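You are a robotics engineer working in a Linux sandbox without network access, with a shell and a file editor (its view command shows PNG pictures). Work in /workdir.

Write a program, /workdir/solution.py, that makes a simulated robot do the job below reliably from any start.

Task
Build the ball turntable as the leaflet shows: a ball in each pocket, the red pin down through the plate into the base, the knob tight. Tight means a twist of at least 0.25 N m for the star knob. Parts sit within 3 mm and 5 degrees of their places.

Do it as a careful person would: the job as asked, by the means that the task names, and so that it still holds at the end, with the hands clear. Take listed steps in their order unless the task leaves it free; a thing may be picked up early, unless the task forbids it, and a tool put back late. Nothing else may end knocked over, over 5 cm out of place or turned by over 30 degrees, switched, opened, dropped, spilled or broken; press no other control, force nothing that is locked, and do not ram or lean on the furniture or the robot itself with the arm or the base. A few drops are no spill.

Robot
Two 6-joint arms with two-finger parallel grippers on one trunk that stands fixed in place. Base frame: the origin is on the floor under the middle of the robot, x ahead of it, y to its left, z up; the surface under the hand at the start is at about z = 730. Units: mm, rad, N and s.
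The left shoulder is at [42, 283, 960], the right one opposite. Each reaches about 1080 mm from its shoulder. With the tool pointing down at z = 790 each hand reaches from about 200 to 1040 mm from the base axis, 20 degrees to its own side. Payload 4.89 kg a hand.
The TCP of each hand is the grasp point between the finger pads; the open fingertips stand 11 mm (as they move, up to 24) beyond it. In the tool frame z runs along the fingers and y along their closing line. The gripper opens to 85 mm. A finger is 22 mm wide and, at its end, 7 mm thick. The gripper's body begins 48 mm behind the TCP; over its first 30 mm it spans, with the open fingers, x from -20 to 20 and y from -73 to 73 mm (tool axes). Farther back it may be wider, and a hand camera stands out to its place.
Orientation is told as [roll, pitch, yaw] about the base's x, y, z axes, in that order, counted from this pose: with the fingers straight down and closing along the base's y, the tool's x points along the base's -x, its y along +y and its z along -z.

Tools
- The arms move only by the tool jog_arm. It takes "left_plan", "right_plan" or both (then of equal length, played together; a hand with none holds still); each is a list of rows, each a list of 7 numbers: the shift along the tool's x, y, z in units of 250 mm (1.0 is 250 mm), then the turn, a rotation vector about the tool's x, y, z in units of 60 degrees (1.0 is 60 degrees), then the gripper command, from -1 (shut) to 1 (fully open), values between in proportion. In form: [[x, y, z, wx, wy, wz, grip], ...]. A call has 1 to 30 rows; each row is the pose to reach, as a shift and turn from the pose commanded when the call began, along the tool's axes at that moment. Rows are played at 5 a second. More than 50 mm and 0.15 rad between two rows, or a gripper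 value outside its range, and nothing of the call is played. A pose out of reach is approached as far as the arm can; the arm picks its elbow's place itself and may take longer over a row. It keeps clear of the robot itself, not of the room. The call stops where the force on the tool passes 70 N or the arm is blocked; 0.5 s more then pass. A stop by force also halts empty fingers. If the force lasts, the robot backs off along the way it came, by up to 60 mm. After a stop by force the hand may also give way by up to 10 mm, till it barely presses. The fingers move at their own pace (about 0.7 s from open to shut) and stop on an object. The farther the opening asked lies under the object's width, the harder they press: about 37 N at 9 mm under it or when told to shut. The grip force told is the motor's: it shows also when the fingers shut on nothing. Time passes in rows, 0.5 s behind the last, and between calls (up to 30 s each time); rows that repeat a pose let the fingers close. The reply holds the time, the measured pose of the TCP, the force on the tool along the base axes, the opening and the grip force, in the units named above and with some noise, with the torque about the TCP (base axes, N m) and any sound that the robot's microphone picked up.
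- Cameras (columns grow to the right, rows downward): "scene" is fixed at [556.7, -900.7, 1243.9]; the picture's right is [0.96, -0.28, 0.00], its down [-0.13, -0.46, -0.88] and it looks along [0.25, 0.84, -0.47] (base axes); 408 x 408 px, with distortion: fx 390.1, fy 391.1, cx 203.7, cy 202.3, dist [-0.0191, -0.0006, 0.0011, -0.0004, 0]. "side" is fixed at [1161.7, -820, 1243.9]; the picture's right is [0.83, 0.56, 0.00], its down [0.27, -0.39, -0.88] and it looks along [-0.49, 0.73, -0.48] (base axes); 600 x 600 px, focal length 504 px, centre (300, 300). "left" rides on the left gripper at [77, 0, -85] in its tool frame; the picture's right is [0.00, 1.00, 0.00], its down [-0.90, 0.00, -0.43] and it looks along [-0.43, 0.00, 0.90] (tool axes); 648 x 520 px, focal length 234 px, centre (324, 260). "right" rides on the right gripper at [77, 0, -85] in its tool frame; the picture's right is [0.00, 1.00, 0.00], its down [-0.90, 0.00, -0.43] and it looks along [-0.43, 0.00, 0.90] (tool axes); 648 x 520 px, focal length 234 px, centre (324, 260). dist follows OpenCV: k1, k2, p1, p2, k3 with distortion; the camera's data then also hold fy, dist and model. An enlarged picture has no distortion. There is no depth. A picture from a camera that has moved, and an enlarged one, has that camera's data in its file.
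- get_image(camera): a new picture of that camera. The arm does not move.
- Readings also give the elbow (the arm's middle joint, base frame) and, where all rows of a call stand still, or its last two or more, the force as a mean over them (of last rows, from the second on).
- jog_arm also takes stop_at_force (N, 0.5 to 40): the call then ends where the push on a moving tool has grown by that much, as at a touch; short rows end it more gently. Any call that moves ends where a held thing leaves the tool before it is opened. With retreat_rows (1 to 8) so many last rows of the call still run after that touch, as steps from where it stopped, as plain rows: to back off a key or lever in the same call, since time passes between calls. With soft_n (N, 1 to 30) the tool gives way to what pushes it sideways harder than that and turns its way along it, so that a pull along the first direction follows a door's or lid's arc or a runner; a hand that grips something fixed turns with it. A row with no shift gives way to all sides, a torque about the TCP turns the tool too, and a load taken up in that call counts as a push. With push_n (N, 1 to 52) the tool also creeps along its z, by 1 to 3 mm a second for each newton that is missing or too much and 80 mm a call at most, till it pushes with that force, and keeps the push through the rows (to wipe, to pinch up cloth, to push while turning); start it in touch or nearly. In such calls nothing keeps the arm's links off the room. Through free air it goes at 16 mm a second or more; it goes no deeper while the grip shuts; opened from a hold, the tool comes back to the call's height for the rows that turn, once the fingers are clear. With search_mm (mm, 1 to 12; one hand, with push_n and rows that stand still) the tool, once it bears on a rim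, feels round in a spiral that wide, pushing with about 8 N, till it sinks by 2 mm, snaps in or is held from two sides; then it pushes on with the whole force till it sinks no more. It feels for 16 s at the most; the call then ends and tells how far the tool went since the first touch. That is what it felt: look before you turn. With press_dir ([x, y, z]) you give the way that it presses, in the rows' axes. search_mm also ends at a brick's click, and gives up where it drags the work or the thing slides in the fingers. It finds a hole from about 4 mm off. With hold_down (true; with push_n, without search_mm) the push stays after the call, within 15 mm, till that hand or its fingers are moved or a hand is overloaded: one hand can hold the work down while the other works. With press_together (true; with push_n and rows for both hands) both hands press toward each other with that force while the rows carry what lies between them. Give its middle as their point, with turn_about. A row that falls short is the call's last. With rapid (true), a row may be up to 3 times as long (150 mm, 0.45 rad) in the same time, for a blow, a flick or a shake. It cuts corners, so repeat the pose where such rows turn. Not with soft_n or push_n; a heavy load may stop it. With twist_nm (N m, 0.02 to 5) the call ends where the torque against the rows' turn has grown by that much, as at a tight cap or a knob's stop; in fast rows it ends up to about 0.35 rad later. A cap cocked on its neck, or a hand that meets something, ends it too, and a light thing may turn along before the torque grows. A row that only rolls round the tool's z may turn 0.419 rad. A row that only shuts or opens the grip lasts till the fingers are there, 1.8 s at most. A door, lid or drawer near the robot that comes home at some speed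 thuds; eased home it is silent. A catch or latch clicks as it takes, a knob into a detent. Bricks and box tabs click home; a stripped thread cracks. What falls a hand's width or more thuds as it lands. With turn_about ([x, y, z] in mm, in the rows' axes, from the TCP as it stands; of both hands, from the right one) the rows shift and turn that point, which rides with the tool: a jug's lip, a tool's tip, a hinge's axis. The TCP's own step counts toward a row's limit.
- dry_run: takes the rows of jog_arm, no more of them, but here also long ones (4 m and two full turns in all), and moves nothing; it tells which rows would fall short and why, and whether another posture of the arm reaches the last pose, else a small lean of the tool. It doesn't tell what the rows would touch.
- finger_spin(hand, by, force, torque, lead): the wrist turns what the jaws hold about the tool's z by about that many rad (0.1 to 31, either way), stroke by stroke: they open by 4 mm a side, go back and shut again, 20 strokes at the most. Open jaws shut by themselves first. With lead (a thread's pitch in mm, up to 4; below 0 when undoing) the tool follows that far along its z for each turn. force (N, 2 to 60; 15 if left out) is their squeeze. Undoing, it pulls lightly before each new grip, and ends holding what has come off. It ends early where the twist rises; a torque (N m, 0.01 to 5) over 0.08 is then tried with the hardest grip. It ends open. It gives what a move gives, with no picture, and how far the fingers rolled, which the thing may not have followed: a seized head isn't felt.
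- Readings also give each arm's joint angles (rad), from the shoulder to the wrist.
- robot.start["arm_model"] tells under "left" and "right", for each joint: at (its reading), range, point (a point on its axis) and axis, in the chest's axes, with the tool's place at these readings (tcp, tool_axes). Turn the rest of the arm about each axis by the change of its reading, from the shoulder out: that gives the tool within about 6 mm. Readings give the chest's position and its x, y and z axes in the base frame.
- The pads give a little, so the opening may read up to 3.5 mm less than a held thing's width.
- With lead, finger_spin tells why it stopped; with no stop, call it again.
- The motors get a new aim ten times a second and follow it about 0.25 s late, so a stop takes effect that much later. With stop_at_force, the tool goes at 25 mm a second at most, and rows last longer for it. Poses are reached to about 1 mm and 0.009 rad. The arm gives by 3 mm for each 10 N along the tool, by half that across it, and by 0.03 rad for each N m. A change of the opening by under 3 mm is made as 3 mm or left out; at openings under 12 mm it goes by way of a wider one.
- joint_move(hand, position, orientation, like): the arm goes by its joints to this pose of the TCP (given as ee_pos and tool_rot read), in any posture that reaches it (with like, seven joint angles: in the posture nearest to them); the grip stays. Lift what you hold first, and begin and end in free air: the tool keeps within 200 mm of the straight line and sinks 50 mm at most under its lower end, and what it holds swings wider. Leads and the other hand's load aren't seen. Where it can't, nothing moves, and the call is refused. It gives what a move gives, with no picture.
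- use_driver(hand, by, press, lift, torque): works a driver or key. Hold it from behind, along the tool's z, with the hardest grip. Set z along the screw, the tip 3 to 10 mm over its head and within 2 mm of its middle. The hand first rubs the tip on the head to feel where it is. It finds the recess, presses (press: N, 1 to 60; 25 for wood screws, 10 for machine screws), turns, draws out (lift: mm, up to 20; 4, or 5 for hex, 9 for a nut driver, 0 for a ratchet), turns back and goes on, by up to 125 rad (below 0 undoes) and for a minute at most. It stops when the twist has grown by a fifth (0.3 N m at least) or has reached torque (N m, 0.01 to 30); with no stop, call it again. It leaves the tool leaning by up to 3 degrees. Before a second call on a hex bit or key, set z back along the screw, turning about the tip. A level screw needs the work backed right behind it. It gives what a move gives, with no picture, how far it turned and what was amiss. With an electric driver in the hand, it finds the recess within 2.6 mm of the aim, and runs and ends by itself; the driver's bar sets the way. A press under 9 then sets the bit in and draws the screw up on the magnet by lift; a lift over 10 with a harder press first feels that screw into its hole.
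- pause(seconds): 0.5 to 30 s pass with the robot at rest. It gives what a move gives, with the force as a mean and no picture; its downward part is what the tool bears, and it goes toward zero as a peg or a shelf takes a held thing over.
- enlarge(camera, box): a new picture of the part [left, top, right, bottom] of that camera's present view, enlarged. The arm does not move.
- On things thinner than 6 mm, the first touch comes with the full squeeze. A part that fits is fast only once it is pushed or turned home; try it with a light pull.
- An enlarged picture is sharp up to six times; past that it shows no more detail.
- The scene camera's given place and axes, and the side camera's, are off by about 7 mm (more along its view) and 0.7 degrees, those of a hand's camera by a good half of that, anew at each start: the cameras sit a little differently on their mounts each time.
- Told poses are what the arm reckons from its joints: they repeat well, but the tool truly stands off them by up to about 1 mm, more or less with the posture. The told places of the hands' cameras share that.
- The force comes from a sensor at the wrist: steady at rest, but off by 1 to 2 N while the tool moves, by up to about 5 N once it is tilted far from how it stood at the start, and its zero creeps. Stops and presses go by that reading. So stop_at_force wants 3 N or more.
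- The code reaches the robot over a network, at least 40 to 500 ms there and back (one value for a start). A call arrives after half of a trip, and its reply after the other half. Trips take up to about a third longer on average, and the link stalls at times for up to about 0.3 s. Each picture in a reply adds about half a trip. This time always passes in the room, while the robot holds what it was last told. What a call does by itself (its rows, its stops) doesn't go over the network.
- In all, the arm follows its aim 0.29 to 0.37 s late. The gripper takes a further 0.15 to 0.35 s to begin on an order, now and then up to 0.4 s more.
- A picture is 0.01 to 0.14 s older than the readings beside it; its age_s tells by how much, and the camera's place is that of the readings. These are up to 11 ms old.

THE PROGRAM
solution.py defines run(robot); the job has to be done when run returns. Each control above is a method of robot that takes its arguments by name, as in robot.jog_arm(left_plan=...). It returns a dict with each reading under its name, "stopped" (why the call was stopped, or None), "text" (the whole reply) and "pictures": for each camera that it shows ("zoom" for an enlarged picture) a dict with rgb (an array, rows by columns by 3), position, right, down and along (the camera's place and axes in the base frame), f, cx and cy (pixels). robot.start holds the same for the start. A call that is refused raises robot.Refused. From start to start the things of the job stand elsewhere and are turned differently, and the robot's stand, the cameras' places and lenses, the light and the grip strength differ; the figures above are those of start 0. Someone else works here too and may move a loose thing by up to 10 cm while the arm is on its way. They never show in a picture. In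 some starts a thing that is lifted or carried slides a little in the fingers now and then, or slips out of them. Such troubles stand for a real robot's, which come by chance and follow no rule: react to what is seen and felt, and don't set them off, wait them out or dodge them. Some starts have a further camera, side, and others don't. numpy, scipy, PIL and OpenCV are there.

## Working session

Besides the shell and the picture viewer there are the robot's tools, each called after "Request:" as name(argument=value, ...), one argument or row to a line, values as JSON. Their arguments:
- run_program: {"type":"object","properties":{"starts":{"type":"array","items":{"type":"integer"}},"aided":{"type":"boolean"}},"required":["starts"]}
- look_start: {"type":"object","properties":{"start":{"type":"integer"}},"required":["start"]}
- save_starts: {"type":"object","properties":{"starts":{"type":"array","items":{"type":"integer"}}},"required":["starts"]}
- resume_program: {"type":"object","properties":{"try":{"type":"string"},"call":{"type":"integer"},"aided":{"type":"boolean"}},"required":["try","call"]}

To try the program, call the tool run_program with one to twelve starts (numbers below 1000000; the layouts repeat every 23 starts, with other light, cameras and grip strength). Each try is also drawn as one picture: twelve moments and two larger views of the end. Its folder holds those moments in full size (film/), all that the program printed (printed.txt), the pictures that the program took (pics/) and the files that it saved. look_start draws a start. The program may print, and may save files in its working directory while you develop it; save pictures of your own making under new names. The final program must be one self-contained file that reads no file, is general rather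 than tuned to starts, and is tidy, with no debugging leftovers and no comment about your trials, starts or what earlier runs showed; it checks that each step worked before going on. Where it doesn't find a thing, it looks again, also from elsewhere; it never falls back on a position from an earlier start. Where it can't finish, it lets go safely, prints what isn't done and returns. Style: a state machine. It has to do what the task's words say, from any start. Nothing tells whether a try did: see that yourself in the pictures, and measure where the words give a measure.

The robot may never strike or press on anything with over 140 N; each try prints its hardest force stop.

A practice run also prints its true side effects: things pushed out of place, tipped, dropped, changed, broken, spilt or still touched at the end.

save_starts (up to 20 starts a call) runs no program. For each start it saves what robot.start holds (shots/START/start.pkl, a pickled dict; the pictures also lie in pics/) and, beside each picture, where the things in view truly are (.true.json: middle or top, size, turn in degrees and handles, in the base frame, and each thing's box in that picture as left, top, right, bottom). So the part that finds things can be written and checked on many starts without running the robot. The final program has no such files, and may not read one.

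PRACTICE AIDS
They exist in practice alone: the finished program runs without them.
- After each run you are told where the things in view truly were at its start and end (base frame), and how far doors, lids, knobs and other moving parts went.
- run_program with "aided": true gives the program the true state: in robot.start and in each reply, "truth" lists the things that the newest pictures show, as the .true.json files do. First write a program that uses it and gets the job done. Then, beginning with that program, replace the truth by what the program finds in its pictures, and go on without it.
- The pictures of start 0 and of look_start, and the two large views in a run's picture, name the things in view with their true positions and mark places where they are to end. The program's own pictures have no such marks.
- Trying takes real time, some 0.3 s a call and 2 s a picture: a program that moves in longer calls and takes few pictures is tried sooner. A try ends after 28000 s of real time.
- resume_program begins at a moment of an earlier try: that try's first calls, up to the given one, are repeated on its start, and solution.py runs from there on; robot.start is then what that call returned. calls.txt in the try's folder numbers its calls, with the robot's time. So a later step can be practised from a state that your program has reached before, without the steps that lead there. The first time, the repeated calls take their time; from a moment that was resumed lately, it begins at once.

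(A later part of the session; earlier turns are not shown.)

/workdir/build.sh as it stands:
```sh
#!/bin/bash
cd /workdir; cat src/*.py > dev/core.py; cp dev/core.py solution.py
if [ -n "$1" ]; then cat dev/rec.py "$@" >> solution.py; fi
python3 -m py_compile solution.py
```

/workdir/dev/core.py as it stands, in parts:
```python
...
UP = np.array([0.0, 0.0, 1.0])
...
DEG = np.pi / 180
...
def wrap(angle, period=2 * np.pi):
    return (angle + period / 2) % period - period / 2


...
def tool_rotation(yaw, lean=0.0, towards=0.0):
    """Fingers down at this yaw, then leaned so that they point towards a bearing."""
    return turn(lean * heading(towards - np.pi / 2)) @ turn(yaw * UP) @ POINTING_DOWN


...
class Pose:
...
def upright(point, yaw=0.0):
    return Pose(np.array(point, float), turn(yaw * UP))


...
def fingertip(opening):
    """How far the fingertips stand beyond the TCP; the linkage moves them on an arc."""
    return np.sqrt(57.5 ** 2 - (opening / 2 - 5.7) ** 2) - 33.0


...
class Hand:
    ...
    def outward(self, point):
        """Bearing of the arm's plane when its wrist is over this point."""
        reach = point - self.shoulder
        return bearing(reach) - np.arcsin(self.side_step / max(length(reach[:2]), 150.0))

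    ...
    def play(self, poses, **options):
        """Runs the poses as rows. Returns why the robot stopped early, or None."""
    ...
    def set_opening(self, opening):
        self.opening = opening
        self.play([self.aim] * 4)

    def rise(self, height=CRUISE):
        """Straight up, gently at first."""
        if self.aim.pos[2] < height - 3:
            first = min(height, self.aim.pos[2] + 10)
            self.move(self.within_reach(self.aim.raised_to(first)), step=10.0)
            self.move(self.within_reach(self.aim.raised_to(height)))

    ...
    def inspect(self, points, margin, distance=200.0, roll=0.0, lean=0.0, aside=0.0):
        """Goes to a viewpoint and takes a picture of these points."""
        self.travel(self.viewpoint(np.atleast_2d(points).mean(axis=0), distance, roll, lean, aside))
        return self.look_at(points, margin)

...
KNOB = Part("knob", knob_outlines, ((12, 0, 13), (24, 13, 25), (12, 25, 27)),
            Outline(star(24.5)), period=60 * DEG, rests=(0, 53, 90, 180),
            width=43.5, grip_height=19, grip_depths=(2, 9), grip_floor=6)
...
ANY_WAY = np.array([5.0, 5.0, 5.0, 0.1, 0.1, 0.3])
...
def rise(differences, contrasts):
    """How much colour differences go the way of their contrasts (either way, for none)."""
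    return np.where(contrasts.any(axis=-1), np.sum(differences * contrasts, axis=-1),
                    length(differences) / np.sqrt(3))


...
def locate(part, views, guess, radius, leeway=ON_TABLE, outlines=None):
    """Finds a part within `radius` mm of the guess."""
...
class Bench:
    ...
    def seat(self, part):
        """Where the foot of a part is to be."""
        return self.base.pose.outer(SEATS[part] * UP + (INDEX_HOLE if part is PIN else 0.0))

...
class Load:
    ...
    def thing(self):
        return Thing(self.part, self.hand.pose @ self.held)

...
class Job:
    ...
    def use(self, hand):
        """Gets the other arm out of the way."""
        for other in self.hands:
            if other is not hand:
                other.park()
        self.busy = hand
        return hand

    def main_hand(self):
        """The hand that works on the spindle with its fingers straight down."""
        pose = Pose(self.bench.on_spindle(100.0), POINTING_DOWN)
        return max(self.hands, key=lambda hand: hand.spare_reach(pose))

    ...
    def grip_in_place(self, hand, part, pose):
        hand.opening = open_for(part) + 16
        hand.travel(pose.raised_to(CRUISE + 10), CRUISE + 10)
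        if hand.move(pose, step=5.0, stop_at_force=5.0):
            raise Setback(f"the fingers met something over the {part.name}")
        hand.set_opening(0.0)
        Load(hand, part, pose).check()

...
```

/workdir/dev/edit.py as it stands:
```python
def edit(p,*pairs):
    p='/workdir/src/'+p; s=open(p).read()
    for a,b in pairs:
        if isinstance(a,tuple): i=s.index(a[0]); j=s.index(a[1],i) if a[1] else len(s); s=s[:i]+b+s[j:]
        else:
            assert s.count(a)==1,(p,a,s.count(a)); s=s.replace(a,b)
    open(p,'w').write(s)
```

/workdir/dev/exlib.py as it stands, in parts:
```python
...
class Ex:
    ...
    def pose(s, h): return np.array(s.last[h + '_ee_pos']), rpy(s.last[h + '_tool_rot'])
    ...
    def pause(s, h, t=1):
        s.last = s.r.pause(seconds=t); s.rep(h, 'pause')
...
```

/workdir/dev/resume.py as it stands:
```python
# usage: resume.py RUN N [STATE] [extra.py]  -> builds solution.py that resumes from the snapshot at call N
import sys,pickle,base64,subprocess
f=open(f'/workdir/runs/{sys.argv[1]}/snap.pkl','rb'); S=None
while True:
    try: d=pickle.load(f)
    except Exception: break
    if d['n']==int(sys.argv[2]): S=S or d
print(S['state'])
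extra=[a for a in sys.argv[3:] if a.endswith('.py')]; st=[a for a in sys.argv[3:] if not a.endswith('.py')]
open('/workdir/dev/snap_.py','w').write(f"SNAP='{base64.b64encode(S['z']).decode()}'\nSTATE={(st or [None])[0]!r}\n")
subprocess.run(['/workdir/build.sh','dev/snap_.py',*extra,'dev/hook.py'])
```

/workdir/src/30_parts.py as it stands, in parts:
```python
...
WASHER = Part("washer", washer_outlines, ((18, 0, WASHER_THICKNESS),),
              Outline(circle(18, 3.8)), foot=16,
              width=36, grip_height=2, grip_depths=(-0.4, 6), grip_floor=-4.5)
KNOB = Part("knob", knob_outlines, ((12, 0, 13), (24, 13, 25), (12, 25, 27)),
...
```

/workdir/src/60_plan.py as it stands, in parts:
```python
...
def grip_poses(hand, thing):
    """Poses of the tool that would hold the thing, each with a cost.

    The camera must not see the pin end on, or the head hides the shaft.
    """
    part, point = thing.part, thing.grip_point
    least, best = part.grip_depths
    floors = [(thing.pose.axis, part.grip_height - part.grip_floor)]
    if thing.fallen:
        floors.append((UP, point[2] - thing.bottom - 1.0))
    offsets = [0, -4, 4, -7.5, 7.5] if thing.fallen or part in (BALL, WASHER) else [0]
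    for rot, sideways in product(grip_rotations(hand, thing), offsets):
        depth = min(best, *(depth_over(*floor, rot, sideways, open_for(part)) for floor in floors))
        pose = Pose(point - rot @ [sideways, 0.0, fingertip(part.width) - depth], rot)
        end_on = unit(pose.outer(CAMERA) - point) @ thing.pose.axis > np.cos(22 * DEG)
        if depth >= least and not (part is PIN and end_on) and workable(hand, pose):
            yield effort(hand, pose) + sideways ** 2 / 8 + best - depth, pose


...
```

Request:
resume_program(
  try="023_start123",
  call=442,
  aided=true,
)

```text
start 123: the program ran to its end; ended at 1328 s after 103 calls; force stops 0; side effects: none; picture: runs/024_start123/film.png
truly, at the start (base frame, mm): ball cage middle [697.0, 151.0, 739.0], turned 88.0 degrees; steel ball middle [857.0, -262.0, 740.0], turned 140.0 degrees; steel ball middle [667.0, -257.0, 740.0], turned 63.0 degrees; steel ball middle [892.0, -204.0, 740.0], turned 59.0 degrees; steel ball middle [688.0, 34.0, 740.0], turned 53.0 degrees; steel ball middle [987.0, -135.0, 740.0], turned 107.0 degrees; steel ball middle [664.0, -13.0, 740.0], turned -86.0 degrees; steel ball middle [747.0, -23.0, 740.0], turned 17.0 degrees; steel ball middle [978.0, -56.0, 740.0], turned 2.0 degrees; turntable plate middle [880.0, 253.0, 742.0], turned -64.0 degrees; thrust washer middle [911.0, -88.0, 748.0], turned 14.0 degrees; index pin middle [896.0, -277.0, 759.0], turned 16.0 degrees; star knob middle [607.0, 12.0, 743.0], turned -118.0 degrees; ball holder middle [770.0, -117.0, 735.0], turned -90.0 degrees
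truly, at the end (base frame, mm): ball cage middle [850.0, 57.0, 759.0], turned 79.0 degrees; steel ball middle [891.0, 50.0, 759.0], turned 164.0 degrees; steel ball middle [857.0, 98.0, 759.0], turned 172.0 degrees; steel ball middle [810.0, 65.0, 759.0], turned 130.0 degrees; steel ball middle [827.0, 91.0, 759.0], turned 61.0 degrees; steel ball middle [874.0, 23.0, 759.0], turned 86.0 degrees; steel ball middle [883.0, 81.0, 759.0], turned -52.0 degrees; steel ball middle [817.0, 34.0, 759.0], turned 28.0 degrees; steel ball middle [843.0, 17.0, 759.0], turned -65.0 degrees; turntable plate middle [850.0, 57.0, 781.0], turned -91.0 degrees; thrust washer middle [850.0, 57.0, 795.0], turned 89.0 degrees; index pin middle [785.0, 58.0, 769.0], turned -46.0 degrees; star knob middle [850.0, 58.0, 810.0], turned -145.0 degrees
```

```bash
cd /workdir && grep -E "STATE|PRINT|loose" runs/024_start123/log.txt | cut -c1-200; python3 dev/resume.py 023_start126 376
```

```text
# STATE survey 442
# STATE search 461
# loose [('knob', [872, 0, 803], 0.69, np.float64(179.5))]
# STATE take 468
# STATE set_down 476
# STATE survey 484
# STATE search 504
# loose [('knob', [701, 50, 730], 0.57, np.float64(0.0))]
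# STATE take 504
# STATE start_knob 512
# STATE tighten 522
# STATE straighten_pin 530
# STATE finish 544
# PRINT The turntable is built.
survey
```

Request:
resume_program(
  try="023_start126",
  call=376,
  aided=true,
)

```text
start 126: the program ran to its end; ended at 1569 s after 303 calls; force stops 0; side effects: none; picture: runs/025_start126/film.png
truly, at the start (base frame, mm): ball cage middle [771.0, 269.0, 739.0], turned 16.0 degrees; steel ball middle [683.0, 94.0, 740.0], turned -179.0 degrees; steel ball middle [660.0, 159.0, 740.0], turned -160.0 degrees; steel ball middle [734.0, 49.0, 740.0], turned -179.0 degrees; steel ball middle [835.0, -300.0, 740.0], turned 141.0 degrees; steel ball middle [635.0, 11.0, 740.0], turned 74.0 degrees; steel ball middle [787.0, -210.0, 740.0], turned -159.0 degrees; steel ball middle [898.0, -124.0, 740.0], turned -91.0 degrees; steel ball middle [992.0, -116.0, 740.0], turned -86.0 degrees; turntable plate middle [937.0, 266.0, 742.0], turned -86.0 degrees; thrust washer middle [928.0, -81.0, 748.0], turned 0.0 degrees; index pin middle [754.0, -51.0, 759.0], turned 75.0 degrees; star knob middle [704.0, -245.0, 743.0], turned 60.0 degrees; turntable base middle [850.0, 58.0, 768.0], turned -90.0 degrees; ball holder middle [770.0, -117.0, 735.0], turned -90.0 degrees
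truly, at the end (base frame, mm): ball cage middle [850.0, 58.0, 759.0], turned 12.0 degrees; steel ball middle [859.0, 18.0, 759.0], turned 162.0 degrees; steel ball middle [816.0, 80.0, 759.0], turned -161.0 degrees; steel ball middle [872.0, 92.0, 759.0], turned -145.0 degrees; steel ball middle [890.0, 67.0, 759.0], turned -178.0 degrees; steel ball middle [828.0, 23.0, 759.0], turned 111.0 degrees; steel ball middle [841.0, 97.0, 759.0], turned -93.0 degrees; steel ball middle [810.0, 49.0, 759.0], turned -89.0 degrees; steel ball middle [885.0, 35.0, 759.0], turned 121.0 degrees; turntable plate middle [850.0, 58.0, 781.0], turned -90.0 degrees; thrust washer middle [850.0, 58.0, 795.0], turned 9.0 degrees; index pin middle [785.0, 58.0, 769.0], turned -99.0 degrees; star knob middle [850.0, 57.0, 810.0], turned 6.0 degrees
```

```bash
cd /workdir; ls runs | tail -4; grep -E "STATE|PRINT|loose" runs/025_start126/log.txt | cut -c1-200; python3 dev/resume.py 023_start138 315
```

```text
023_start141
023_start143
024_start123
025_start126
# STATE survey 376
# STATE search 396
# loose [('knob', [704, -246, 730], 0.66, np.float64(0.0)), ('washer', [896, -25, 730], 0.63, np.float64(0.0))]
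# STATE take 402
# STATE nudge 402
# STATE survey 407
# STATE search 427
# loose [('knob', [704, -246, 730], 0.73, np.float64(0.0)), ('washer', [914, -21, 730], 0.69, np.float64(0.0))]
# STATE take 433
# PRINT take: the fingers don't hold the washer
# STATE recover 440
# STATE survey 448
# STATE search 467
# loose [('knob', [703, -246, 730], 0.67, np.float64(0.0)), ('washer', [904, -26, 730], 0.69, np.float64(0.0))]
# STATE take 473
# STATE nudge 473
# STATE survey 478
# STATE search 498
# loose [('knob', [704, -246, 730], 0.7, np.float64(0.0)), ('washer', [924, -22, 730], 0.72, np.float64(0.0))]
# STATE take 504
# PRINT take: the fingers don't hold the washer
# STATE recover 511
# STATE survey 519
# STATE search 538
# loose [('knob', [703, -246, 730], 0.71, np.float64(0.0)), ('washer', [937, -17, 730], 0.69, np.float64(0.0))]
# STATE take 544
# PRINT take: the fingers don't hold the washer
# STATE recover 551
# STATE survey 559
# STATE search 578
# loose [('knob', [703, -246, 730], 0.61, np.float64(0.0)), ('washer', [947, -13, 730], 0.69, np.float64(0.0))]
# STATE take 584
# STATE fit_washer 591
# STATE take 603
# STATE set_down 610
# STATE survey 617
# STATE search 637
# loose [('knob', [680, 57, 730], 0.8, np.float64(0.0))]
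# STATE take 637
# STATE start_knob 645
# STATE tighten 656
# STATE straighten_pin 664
# STATE finish 678
# PRINT The turntable is built.
survey
```

Request:
resume_program(
  try="023_start138",
  call=315,
  aided=true,
)

```text
start 138: the program ran to its end; ended at 1215 s after 132 calls; force stops 0; side effects: none; picture: runs/026_start138/film.png
truly, at the start (base frame, mm): ball cage middle [707.0, 87.0, 739.0], turned 8.0 degrees; steel ball middle [599.0, -295.0, 740.0], turned -1.0 degrees; steel ball middle [706.0, -27.0, 740.0], turned 142.0 degrees; steel ball middle [781.0, -413.0, 740.0], turned -150.0 degrees; steel ball middle [632.0, -116.0, 740.0], turned 65.0 degrees; steel ball middle [660.0, -158.0, 740.0], turned -80.0 degrees; steel ball middle [763.0, -458.0, 740.0], turned 72.0 degrees; steel ball middle [929.0, -398.0, 740.0], turned -89.0 degrees; steel ball middle [845.0, -378.0, 740.0], turned -158.0 degrees; turntable plate middle [879.0, 107.0, 742.0], turned 79.0 degrees; thrust washer middle [978.0, -214.0, 748.0], turned 19.0 degrees; index pin middle [947.0, -331.0, 759.0], turned 84.0 degrees; star knob middle [997.0, -59.0, 743.0], turned -117.0 degrees; ball holder middle [770.0, -268.0, 735.0], turned -90.0 degrees; turntable base middle [850.0, -92.0, 768.0], turned -90.0 degrees; pin block middle [988.0, -242.0, 745.0], turned -71.0 degrees
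truly, at the end (base frame, mm): ball cage middle [851.0, -93.0, 759.0], turned -80.0 degrees; steel ball middle [811.0, -100.0, 759.0], turned -13.0 degrees; steel ball middle [858.0, -133.0, 759.0], turned 52.0 degrees; steel ball middle [875.0, -59.0, 759.0], turned 61.0 degrees; steel ball middle [844.0, -52.0, 759.0], turned -7.0 degrees; steel ball middle [891.0, -86.0, 759.0], turned -133.0 degrees; steel ball middle [885.0, -116.0, 759.0], turned 9.0 degrees; steel ball middle [828.0, -126.0, 759.0], turned 132.0 degrees; steel ball middle [817.0, -68.0, 759.0], turned -97.0 degrees; turntable plate middle [850.0, -92.0, 781.0], turned -89.0 degrees; thrust washer middle [850.0, -92.0, 795.0], turned 65.0 degrees; index pin middle [786.0, -93.0, 769.0], turned 83.0 degrees; star knob middle [850.0, -92.0, 810.0], turned 127.0 degrees; ball holder middle [770.0, -268.0, 735.0], turned -90.0 degrees
```

```bash
cd /workdir; grep -E "STATE|PRINT|loose" runs/026_start138/log.txt | cut -c1-160; for n in 433 504 544 584; do grep -A11 "STATE take $n" runs/025_start126/log.txt | cut -c1-210; echo; done
```

```text
# STATE survey 315
# STATE search 335
# loose [('washer', [979, -213, 746], 0.59, np.float64(0.0)), ('knob', [998, -57, 730], 0.66, np.float64(0.0)), ('pin', [887, -236, 734], 0.86, np.float64(68.1)
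# STATE take 341
# STATE fit_pin 349
# STATE take 364
# STATE fit_washer 371
# STATE take 383
# STATE set_down 390
# STATE survey 397
# STATE search 417
# loose [('knob', [684, -89, 730], 0.67, np.float64(0.0))]
# STATE take 417
# STATE start_knob 424
# STATE tighten 434
# STATE straighten_pin 442
# STATE finish 446
# PRINT The turntable is built.
# STATE take 433
434 977.4  {'right': 15} [520.1, -440.2, 1008.1] [0.0, -0.001, -0.004] F [-0.3, -0.6, -0.9] M [0.12, -0.04, 0.0] w 85.2 0.1 
435 982.1  {'left': 20} [916.1, -21.1, 849.3] [0.0, 0.256, 2.28] F [0.0, 0.2, 0.8] M [0.04, 0.05, 0.03] w 54.4 0.0 
436 enlarge pick_up<take [132s]
# seen pick_up washer [914.9 -21.5 730. ] moved [-0. -0.  0.] sup 0.97 tilt 0.0 truth- (array([0.1, 0.5, 0. ]), 0, -12.0)
437 983.7  {'left': 3} [916.2, -20.9, 772.2] [-0.003, 0.262, 2.278] F [0.4, 0.1, 1.3] M [0.05, 0.11, 0.04] w 54.4 0.1 
438 enlarge pick_up<take [134s]
# seen pick_up washer [915.  -21.5 730. ] moved [ 0.1 -0.   0. ] sup 0.53 tilt 0.0 truth- (array([-0. ,  0.5,  0. ]), 0, -12.0)
439 986.0  {'left': 7, 'stop_at_force': 5.0} [915.8, -21.6, 755.8] [-0.003, 0.262, 2.278] F [1.1, -0.3, 1.5] M [0.11, 0.21, 0.04] w 54.4 0.0 
440 988.6  {'left': 4} [916.4, -21.1, 760.0] [-0.003, 0.263, 2.278] F [1.7, -0.7, 2.6] M [0.15, 0.2, 0.02] w 0.0 29.7 stopped in row 2 (left hand): the held thing left the tool; the commanded pose is now the me
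# MOVED thrust washer [904.0, -26.0, 732.0] -27.0 0 last [915. -21. 732.]
# PRINT take: the fingers don't hold the washer

# STATE take 504
505 1120.3  {'right': 15} [519.7, -440.1, 1008.4] [0.0, 0.002, -0.002] F [0.3, -0.7, -1.1] M [0.13, 0.05, -0.01] w 85.2 0.0 
506 1124.9  {'left': 19} [924.1, -20.7, 849.6] [-0.003, 0.349, 2.109] F [0.8, -0.1, 1.1] M [0.09, 0.16, 0.03] w 54.4 0.0 
507 enlarge pick_up<take [275s]
# seen pick_up washer [924.1 -23.1 730. ] moved [-0.2 -0.4  0. ] sup 1.0 tilt 0.0 truth- (array([-0.1,  1.1,  0. ]), 0, -25.0)
508 1126.5  {'left': 3} [924.0, -20.7, 773.0] [-0.005, 0.349, 2.109] F [0.5, -1.2, 1.7] M [0.27, 0.1, 0.09] w 54.4 0.1 
509 enlarge pick_up<take [276s]
# seen pick_up washer [924.4 -23.2 730. ] moved [ 0.1 -0.5  0. ] sup 0.9 tilt 0.0 truth- (array([-0.4,  1.2,  0. ]), 0, -25.0)
510 1128.9  {'left': 7, 'stop_at_force': 5.0} [923.7, -20.8, 756.7] [-0.005, 0.349, 2.109] F [0.5, -0.2, 2.2] M [0.18, 0.15, 0.05] w 54.4 0.0 
511 1131.3  {'left': 4} [924.2, -20.9, 760.4] [-0.007, 0.351, 2.107] F [0.6, -1.1, 7.1] M [0.27, 0.24, 0.07] w 0.0 29.6 
# MOVED thrust washer [937.0, -17.0, 732.0] -27.0 0 last [924. -22. 732.]
# PRINT take: the fingers don't hold the washer

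# STATE take 544
545 1195.7  {'right': 15} [520.2, -439.9, 1007.6] [-0.002, 0.002, 0.002] F [0.4, -0.4, -0.5] M [0.11, 0.07, -0.01] w 85.2 0.1 
546 1200.3  {'left': 19} [936.2, -16.1, 850.1] [0.002, 0.348, 2.115] F [-0.3, -1.1, 2.1] M [0.25, 0.03, 0.1] w 54.4 0.0 
547 enlarge pick_up<take [350s]
# seen pick_up washer [936.9 -18.  730. ] moved [-0.3 -0.4  0. ] sup 1.0 tilt 0.0 truth- (array([0.1, 1. , 0. ]), 0, -27.0)
548 1201.8  {'left': 3} [936.6, -15.7, 773.3] [0.002, 0.349, 2.115] F [-0.3, -0.6, 1.5] M [0.18, 0.02, 0.09] w 54.4 0.0 
549 enlarge pick_up<take [352s]
# seen pick_up washer [936.8 -17.9 730. ] moved [-0.3 -0.3  0. ] sup 0.82 tilt 0.0 truth- (array([0.2, 0.9, 0. ]), 0, -27.0)
550 1204.2  {'left': 7, 'stop_at_force': 5.0} [936.5, -15.7, 756.5] [0.002, 0.347, 2.116] F [0.4, -0.3, 2.0] M [0.17, 0.12, 0.05] w 54.4 0.0 
551 1206.5  {'left': 4} [937.3, -15.7, 760.4] [0.0, 0.351, 2.115] F [0.9, -0.6, 7.0] M [0.19, 0.16, 0.03] w 0.0 29.6 
# MOVED thrust washer [947.0, -13.0, 732.0] -28.0 0 last [937. -17. 732.]
# PRINT take: the fingers don't hold the washer

# STATE take 584
585 1269.0  {'right': 15} [946.1, -13.5, 849.0] [0.002, -0.351, -0.236] F [-0.7, 0.2, 0.5] M [0.0, -0.07, -0.03] w 54.4 0.1 
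586 enlarge pick_up<take [423s]
# seen pick_up washer [947.2 -13.6 730. ] moved [-0.1  0.2  0. ] sup 0.7 tilt 0.0 truth- (array([-0.2,  0.6,  0. ]), 0, -28.0)
587 1270.5  {'right': 3} [945.7, -13.4, 771.5] [0.002, -0.351, -0.234] F [-0.9, -0.3, 0.8] M [0.08, -0.08, 0.0] w 54.4 0.1 
588 enlarge pick_up<take [425s]
# seen pick_up washer [947.  -13.3 730. ] moved [-0.4  0.5  0. ] sup 0.44 tilt 0.0 truth- (array([0. , 0.3, 0. ]), 0, -28.0)
589 1272.9  {'right': 7, 'stop_at_force': 5.0} [946.6, -13.8, 755.2] [0.002, -0.351, -0.234] F [-0.5, 0.3, 1.0] M [0.0, -0.02, -0.03] w 54.4 0.0 
590 1275.1  {'right': 4} [946.6, -13.9, 755.4] [0.002, -0.351, -0.234] F [-0.5, -0.5, 2.2] M [0.09, 0.0, 0.0] w 34.8 39.8 
591 1276.2  {'right': 2} [946.7, -13.3, 763.1] [0.002, -0.351, -0.234] F [-1.1, -0.4, 0.4] M [0.09, -0.1, -0.01] w 34.8 39.6 
# STATE fit_washer 591
592 1279.5  {'right': 12} [849.6, 56.9, 848.9] [0.003, -0.354, 0.421] F [-1.0, -0.6, 0.6] M [0.09, -0.11, 0.0] w 34.8 39.8 
```

```bash
cd /workdir && python3 - <<'EOF'
import sys; sys.path.insert(0,'dev')
from edit import edit
edit('30_parts.py',('grip_depths=(-0.4, 6)','grip_depths=(0.55, 6)'))
edit('60_plan.py',
 ('''        floors.append((UP, point[2] - thing.bottom - 1.0))
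''','''        floors.append((UP, point[2] - thing.bottom - (0.0 if part is WASHER else 1.0)))
'''),
 ('''    The camera must not see the pin end on, or the head hides the shaft.
''','''    The camera must not see the pin end on, or the head hides the shaft. A washer that lies
    flat is so thin that the fingertips have to go right down to what it lies on.
'''))
EOF
python3 dev/resume.py 025_start126 433
```

```text
take
```

Request:
resume_program(
  try="025_start126",
  call=433,
  aided=true,
)

```text
start 126: the program ran to its end; ended at 1267 s after 87 calls; force stops 0; side effects: none; picture: runs/027_start126/film.png
truly, at the start (base frame, mm): ball cage middle [771.0, 269.0, 739.0], turned 16.0 degrees; steel ball middle [683.0, 94.0, 740.0], turned -179.0 degrees; steel ball middle [660.0, 159.0, 740.0], turned -160.0 degrees; steel ball middle [734.0, 49.0, 740.0], turned -179.0 degrees; steel ball middle [835.0, -300.0, 740.0], turned 141.0 degrees; steel ball middle [635.0, 11.0, 740.0], turned 74.0 degrees; steel ball middle [787.0, -210.0, 740.0], turned -159.0 degrees; steel ball middle [898.0, -124.0, 740.0], turned -91.0 degrees; steel ball middle [992.0, -116.0, 740.0], turned -86.0 degrees; turntable plate middle [937.0, 266.0, 742.0], turned -86.0 degrees; thrust washer middle [928.0, -81.0, 748.0], turned 0.0 degrees; index pin middle [754.0, -51.0, 759.0], turned 75.0 degrees; star knob middle [704.0, -245.0, 743.0], turned 60.0 degrees; turntable base middle [850.0, 58.0, 768.0], turned -90.0 degrees; ball holder middle [770.0, -117.0, 735.0], turned -90.0 degrees
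truly, at the end (base frame, mm): ball cage middle [850.0, 58.0, 759.0], turned 12.0 degrees; steel ball middle [827.0, 23.0, 759.0], turned 111.0 degrees; turntable plate middle [850.0, 57.0, 781.0], turned -91.0 degrees; thrust washer middle [850.0, 57.0, 795.0], turned -89.0 degrees; index pin middle [785.0, 58.0, 769.0], turned -100.0 degrees; star knob middle [850.0, 58.0, 810.0], turned 7.0 degrees
```

```bash
cd /workdir && grep -E "STATE|PRINT|loose" runs/027_start126/log.txt | cut -c1-160; grep -A12 "STATE take 433" runs/027_start126/log.txt | cut -c1-200; grep END runs/027_start126/log.txt | cut -c1-900; ls dev
```

```text
# STATE take 433
# STATE fit_washer 441
# STATE take 453
# STATE set_down 461
# STATE survey 468
# STATE search 488
# loose [('knob', [680, 57, 730], 0.78, np.float64(0.0))]
# STATE take 488
# STATE start_knob 496
# STATE tighten 507
# STATE straighten_pin 515
# STATE finish 519
# PRINT The turntable is built.
# STATE take 433
434 974.0  {'right': 15} [519.4, -440.0, 1008.0] [0.0, -0.002, 0.002] F [0.0, 0.1, -0.6] M [0.02, 0.01, -0.01] w 85.2 0.1 
435 978.8  {'left': 20} [916.0, -21.4, 849.8] [-0.003, 0.26, 2.279] F [0.4, 0.0, 0.9] M [0.07, 0.1, 0.04] w 54.4 0.1 
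436 enlarge pick_up<take [10s]
# seen pick_up washer [915.1 -21.7 730. ] moved [ 0.2 -0.2  0. ] sup 0.98 tilt 0.0 truth- (array([-0.1,  0.7,  0. ]), 0, -12.0)
437 980.3  {'left': 3} [916.2, -21.1, 771.8] [-0.005, 0.262, 2.278] F [0.4, -0.4, 1.1] M [0.12, 0.1, 0.06] w 54.4 0.1 
438 enlarge pick_up<take [11s]
# seen pick_up washer [914.8 -21.5 730. ] moved [-0.1  0.   0. ] sup 0.51 tilt 0.0 truth- (array([0.2, 0.5, 0. ]), 0, -12.0)
439 982.7  {'left': 7, 'stop_at_force': 5.0} [916.3, -21.2, 755.1] [-0.005, 0.262, 2.278] F [-0.1, 0.5, 0.9] M [0.01, 0.02, 0.03] w 54.4 0.0 
440 984.9  {'left': 4} [916.2, -21.0, 755.7] [0.0, 0.263, 2.279] F [0.5, 0.4, 3.8] M [-0.04, 0.11, 0.03] w 35.2 39.1 
441 986.1  {'left': 2} [916.0, -21.1, 762.9] [-0.002, 0.263, 2.279] F [1.4, -0.2, -0.2] M [0.07, 0.21, 0.02] w 35.2 39.5 
# STATE fit_washer 441
442 990.6  {'left': 18} [849.8, 57.4, 849.5] [0.004, 0.267, 0.911] F [0.2, 0.3, 0.6] M [0.02, 0.01, 0.05] w 35.2 39.4 
# END [('cage', [850.0, 58.0, 759.0], 12.0, 0), ('ball', [827.0, 23.0, 759.0], 111.0, 28), ('plate', [850.0, 57.0, 781.0], -91.0, 0), ('washer', [850.0, 57.0, 795.0], -89.0, 0), ('pin', [785.0, 58.0, 769.0], -100.0, 1), ('knob', [850.0, 58.0, 810.0], 7.0, 0)]
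cal0.pkl
cal0.py
cal1.py
collect.py
core.py
data.py
dims.py
edit.py
ev.sh
ev2.sh
exlib.py
hook.py
hook7.py
hook8.py
inj.py
lg.sh
mk7.py
mont.py
rec.py
resume.py
s7.pkl
snap_.py
t1.py
t2.py
t3.py
t_b.py
t_ball.py
t_d.py
t_e.py
t_f.py
t_g.py
t_h.py
t_i.py
t_j.py
t_k.py
t_k2.py
t_k3.py
t_l.py
t_m.py
t_n.py
t_n1.py
t_n2.py
t_n3.py
t_o.py
t_p.py
t_p2.py
t_p3.py
t_q.py
t_r.py
t_s.py
t_speed.py
t_w.py
t_w2.py
t_w3.py
t_w4.py
t_w5.py
t_x.py
t_y.py
t_y1.py
t_y2.py
t_z.py
t_z2.py
t_z3.py
t_z4.py
t_z5.py
t_z6.py
t_z7.py
x.py
```

```bash
cd /workdir; cat > dev/x_tq.py <<'EOF'
def EXPERIMENT(job, r, say):
    bench, hand = job.bench, job.use(job.main_hand())
    point = bench.seat(KNOB) + (10 + fingertip(KNOB.width)) * UP
    v = [hand.inspect(point - 20 * UP, 40, 200.0, roll) for roll in (-0.5, 0.5)]
    k = locate(KNOB, v, upright(bench.seat(KNOB)), 4.0, ANY_WAY)
    yaw = hand.outward(point); yaw += wrap(k.pose.yaw + 15 * DEG - yaw, 30 * DEG)
    job.grip_in_place(hand, KNOB, Pose(point, tool_rotation(yaw)))
    def tq():
        rep = r.pause(seconds=0.6); t = [(x['name'][-5:], x['yaw'], x['centre'][2]) for x in (r.truth or []) if 'ball' not in x['name']]
        return rep[hand.name + '_moment'][2], rep[hand.name + '_width'], rep[hand.name + '_tool_rot'][2]
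    builtins.print('zero', tq())
    for i in range(16):
        hand.play([hand.aim @ upright(np.zeros(3), -0.03)] * 2)
        builtins.print('undo', i, tq())
    hand.set_opening(60); hand.rise(870)
EOF
python3 dev/resume.py 027_start126 519 dev/x_tq.py
```

```text
finish
```

Request:
resume_program(
  try="027_start126",
  call=519,
  aided=true,
)

```text
start 126: the program ran to its end; ended at 1318 s after 43 calls; force stops 0; side effects: none; picture: runs/028_start126/film.png
truly, at the start (base frame, mm): ball cage middle [771.0, 269.0, 739.0], turned 16.0 degrees; steel ball middle [683.0, 94.0, 740.0], turned -179.0 degrees; steel ball middle [660.0, 159.0, 740.0], turned -160.0 degrees; steel ball middle [734.0, 49.0, 740.0], turned -179.0 degrees; steel ball middle [835.0, -300.0, 740.0], turned 141.0 degrees; steel ball middle [635.0, 11.0, 740.0], turned 74.0 degrees; steel ball middle [787.0, -210.0, 740.0], turned -159.0 degrees; steel ball middle [898.0, -124.0, 740.0], turned -91.0 degrees; steel ball middle [992.0, -116.0, 740.0], turned -86.0 degrees; turntable plate middle [937.0, 266.0, 742.0], turned -86.0 degrees; thrust washer middle [928.0, -81.0, 748.0], turned 0.0 degrees; index pin middle [754.0, -51.0, 759.0], turned 75.0 degrees; star knob middle [704.0, -245.0, 743.0], turned 60.0 degrees; turntable base middle [850.0, 58.0, 768.0], turned -90.0 degrees; ball holder middle [770.0, -117.0, 735.0], turned -90.0 degrees
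truly, at the end (base frame, mm): ball cage middle [850.0, 58.0, 759.0], turned 15.0 degrees; steel ball middle [829.0, 23.0, 759.0], turned 110.0 degrees; turntable plate middle [850.0, 58.0, 781.0], turned -86.0 degrees; thrust washer middle [850.0, 58.0, 795.0], turned -83.0 degrees; index pin middle [785.0, 54.0, 771.0], turned -96.0 degrees; star knob middle [850.0, 58.0, 810.0], turned 32.0 degrees; turntable base middle [850.0, 58.0, 768.0], turned -90.0 degrees; ball holder middle [770.0, -118.0, 735.0], turned -90.0 degrees; pin block middle [928.0, -111.0, 745.0], turned -90.0 degrees; turntable leaflet middle [1141.0, 1.0, 863.0], turned -91.0 degrees
zero (-0.04, 43.2, -0.127)
undo 0 (0.0, 43.6, -0.106)
undo 1 (-0.31, 43.6, -0.075)
undo 2 (-0.34, 43.6, -0.045)
undo 3 (-0.33, 43.6, -0.016)
undo 4 (-0.02, 43.6, 0.012)
undo 5 (-0.34, 43.6, 0.042)
undo 6 (-0.24, 43.6, 0.07)
undo 7 (-0.26, 43.6, 0.097)
undo 8 (-0.38, 43.6, 0.132)
undo 9 (-0.14, 43.6, 0.161)
undo 10 (-0.14, 43.6, 0.189)
undo 11 (-0.29, 43.6, 0.225)
undo 12 (-0.25, 43.6, 0.253)
undo 13 (-0.23, 43.6, 0.283)
undo 14 (-0.16, 43.6, 0.313)
undo 15 (-0.22, 43.6, 0.342)
```

```bash
cd /workdir && sed -i 's/upright(np.zeros(3), -0.03)/upright(np.zeros(3), 0.03)/; s/undo/on/; s/range(16)/range(14)/' dev/x_tq.py && python3 dev/resume.py 027_start126 519 dev/x_tq.py; grep -A12 "STATE tighten" runs/027_start126/log.txt | cut -c1-420
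```

```text
finish
# STATE tighten 507
508 1173.0 finger_spin {'hand': 'left', 'by': 31.0, 'force': 15.0, 'torque': 0.6, 'lead': 1.5} [849.5, 57.4, 833.6] [0.002, 0.009, -2.862] F [0.6, 1.0, 0.9] M [-0.1, 0.09, 0.04] w 64.0 0.0  fingers rolled: 15.533 strokes: 6
# MOVED star knob [850.0, 58.0, 813.0] 120.0 0 last [850.  58. 818.]
509 1251.3 finger_spin {'hand': 'left', 'by': 31.0, 'force': 15.0, 'torque': 0.6, 'lead': 1.5} [850.0, 57.6, 830.2] [-0.004, -0.005, -0.646] F [1.4, 0.3, 1.1] M [0.0, 0.21, 0.03] w 64.0 0.0 the twist at the wrist rose to the torque asked for fingers rolled: 14.224 strokes: 7
510 1252.7  {'left': 3} [850.0, 57.6, 840.7] [-0.004, -0.005, -0.646] F [1.1, 1.0, 0.4] M [-0.1, 0.18, 0.01] w 64.0 0.0 
511 1253.9  {'left': 2} [850.0, 57.7, 859.5] [-0.004, -0.005, -0.646] F [0.3, 0.6, 1.0] M [-0.05, 0.05, 0.04] w 64.0 0.0 
512 1255.3  {'left': 3} [851.2, 56.5, 910.8] [0.002, 0.003, -0.77] F [0.7, 1.1, 0.9] M [-0.11, 0.13, 0.02] w 64.0 0.1 
513 enlarge seated<tighten [424s]
514 1258.0  {'left': 9} [852.5, 58.3, 910.8] [0.0, -0.002, 0.225] F [0.5, 0.4, 1.0] M [-0.03, 0.1, 0.03] w 64.0 0.0 
515 enlarge seated<tighten [427s]
# seen see_seated knob [849.5  57.  797.1] moved [-0.7  0.1  0.1] sup 0.83 tilt 0.2 truth- (array([ 0.4,  1. , -0.6]), 0, 7.0)
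# STATE straighten_pin 515
516 1260.9  {'left': 9} [782.9, 76.0, 849.9] [-0.004, -0.578, -0.269] F [1.2, -0.3, 1.3] M [0.13, 0.27, 0.07] w 85.2 0.1 
```

Request:
resume_program(
  try="027_start126",
  call=519,
  aided=true,
)

```text
start 126: the program ran to its end; ended at 1314 s after 39 calls; force stops 0; side effects: none; picture: runs/029_start126/film.png
truly, at the start (base frame, mm): ball cage middle [771.0, 269.0, 739.0], turned 16.0 degrees; steel ball middle [683.0, 94.0, 740.0], turned -179.0 degrees; steel ball middle [660.0, 159.0, 740.0], turned -160.0 degrees; steel ball middle [734.0, 49.0, 740.0], turned -179.0 degrees; steel ball middle [835.0, -300.0, 740.0], turned 141.0 degrees; steel ball middle [635.0, 11.0, 740.0], turned 74.0 degrees; steel ball middle [787.0, -210.0, 740.0], turned -159.0 degrees; steel ball middle [898.0, -124.0, 740.0], turned -91.0 degrees; steel ball middle [992.0, -116.0, 740.0], turned -86.0 degrees; turntable plate middle [937.0, 266.0, 742.0], turned -86.0 degrees; thrust washer middle [928.0, -81.0, 748.0], turned 0.0 degrees; index pin middle [754.0, -51.0, 759.0], turned 75.0 degrees; star knob middle [704.0, -245.0, 743.0], turned 60.0 degrees; turntable base middle [850.0, 58.0, 768.0], turned -90.0 degrees; ball holder middle [770.0, -117.0, 735.0], turned -90.0 degrees
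truly, at the end (base frame, mm): ball cage middle [851.0, 56.0, 759.0], turned 8.0 degrees; turntable plate middle [850.0, 56.0, 781.0], turned -96.0 degrees; thrust washer middle [850.0, 56.0, 795.0], turned -94.0 degrees; index pin middle [786.0, 63.0, 771.0], turned -104.0 degrees; star knob middle [850.0, 57.0, 810.0], turned -3.0 degrees; turntable base middle [850.0, 57.0, 768.0], turned -92.0 degrees; ball holder middle [770.0, -118.0, 735.0], turned -90.0 degrees; pin block middle [928.0, -111.0, 745.0], turned -90.0 degrees; turntable leaflet middle [1141.0, 1.0, 863.0], turned -91.0 degrees
zero (0.19, 43.2, -0.131)
on 0 (0.2, 43.2, -0.157)
on 1 (0.04, 43.6, -0.187)
on 2 (0.28, 43.6, -0.211)
on 3 (0.77, 43.6, -0.236)
on 4 (0.53, 44.0, -0.265)
on 5 (0.38, 44.0, -0.295)
on 6 (0.44, 44.0, -0.323)
on 7 (0.47, 44.0, -0.354)
on 8 (0.38, 44.4, -0.384)
on 9 (0.36, 44.4, -0.414)
on 10 (0.53, 44.4, -0.447)
on 11 (0.54, 44.8, -0.478)
on 12 (0.5, 44.8, -0.506)
on 13 (0.71, 44.8, -0.539)
```

```bash
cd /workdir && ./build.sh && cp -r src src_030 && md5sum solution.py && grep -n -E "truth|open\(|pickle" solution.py
```

```text
8afb8de1e5848e254569271d78cede9b  solution.py
```

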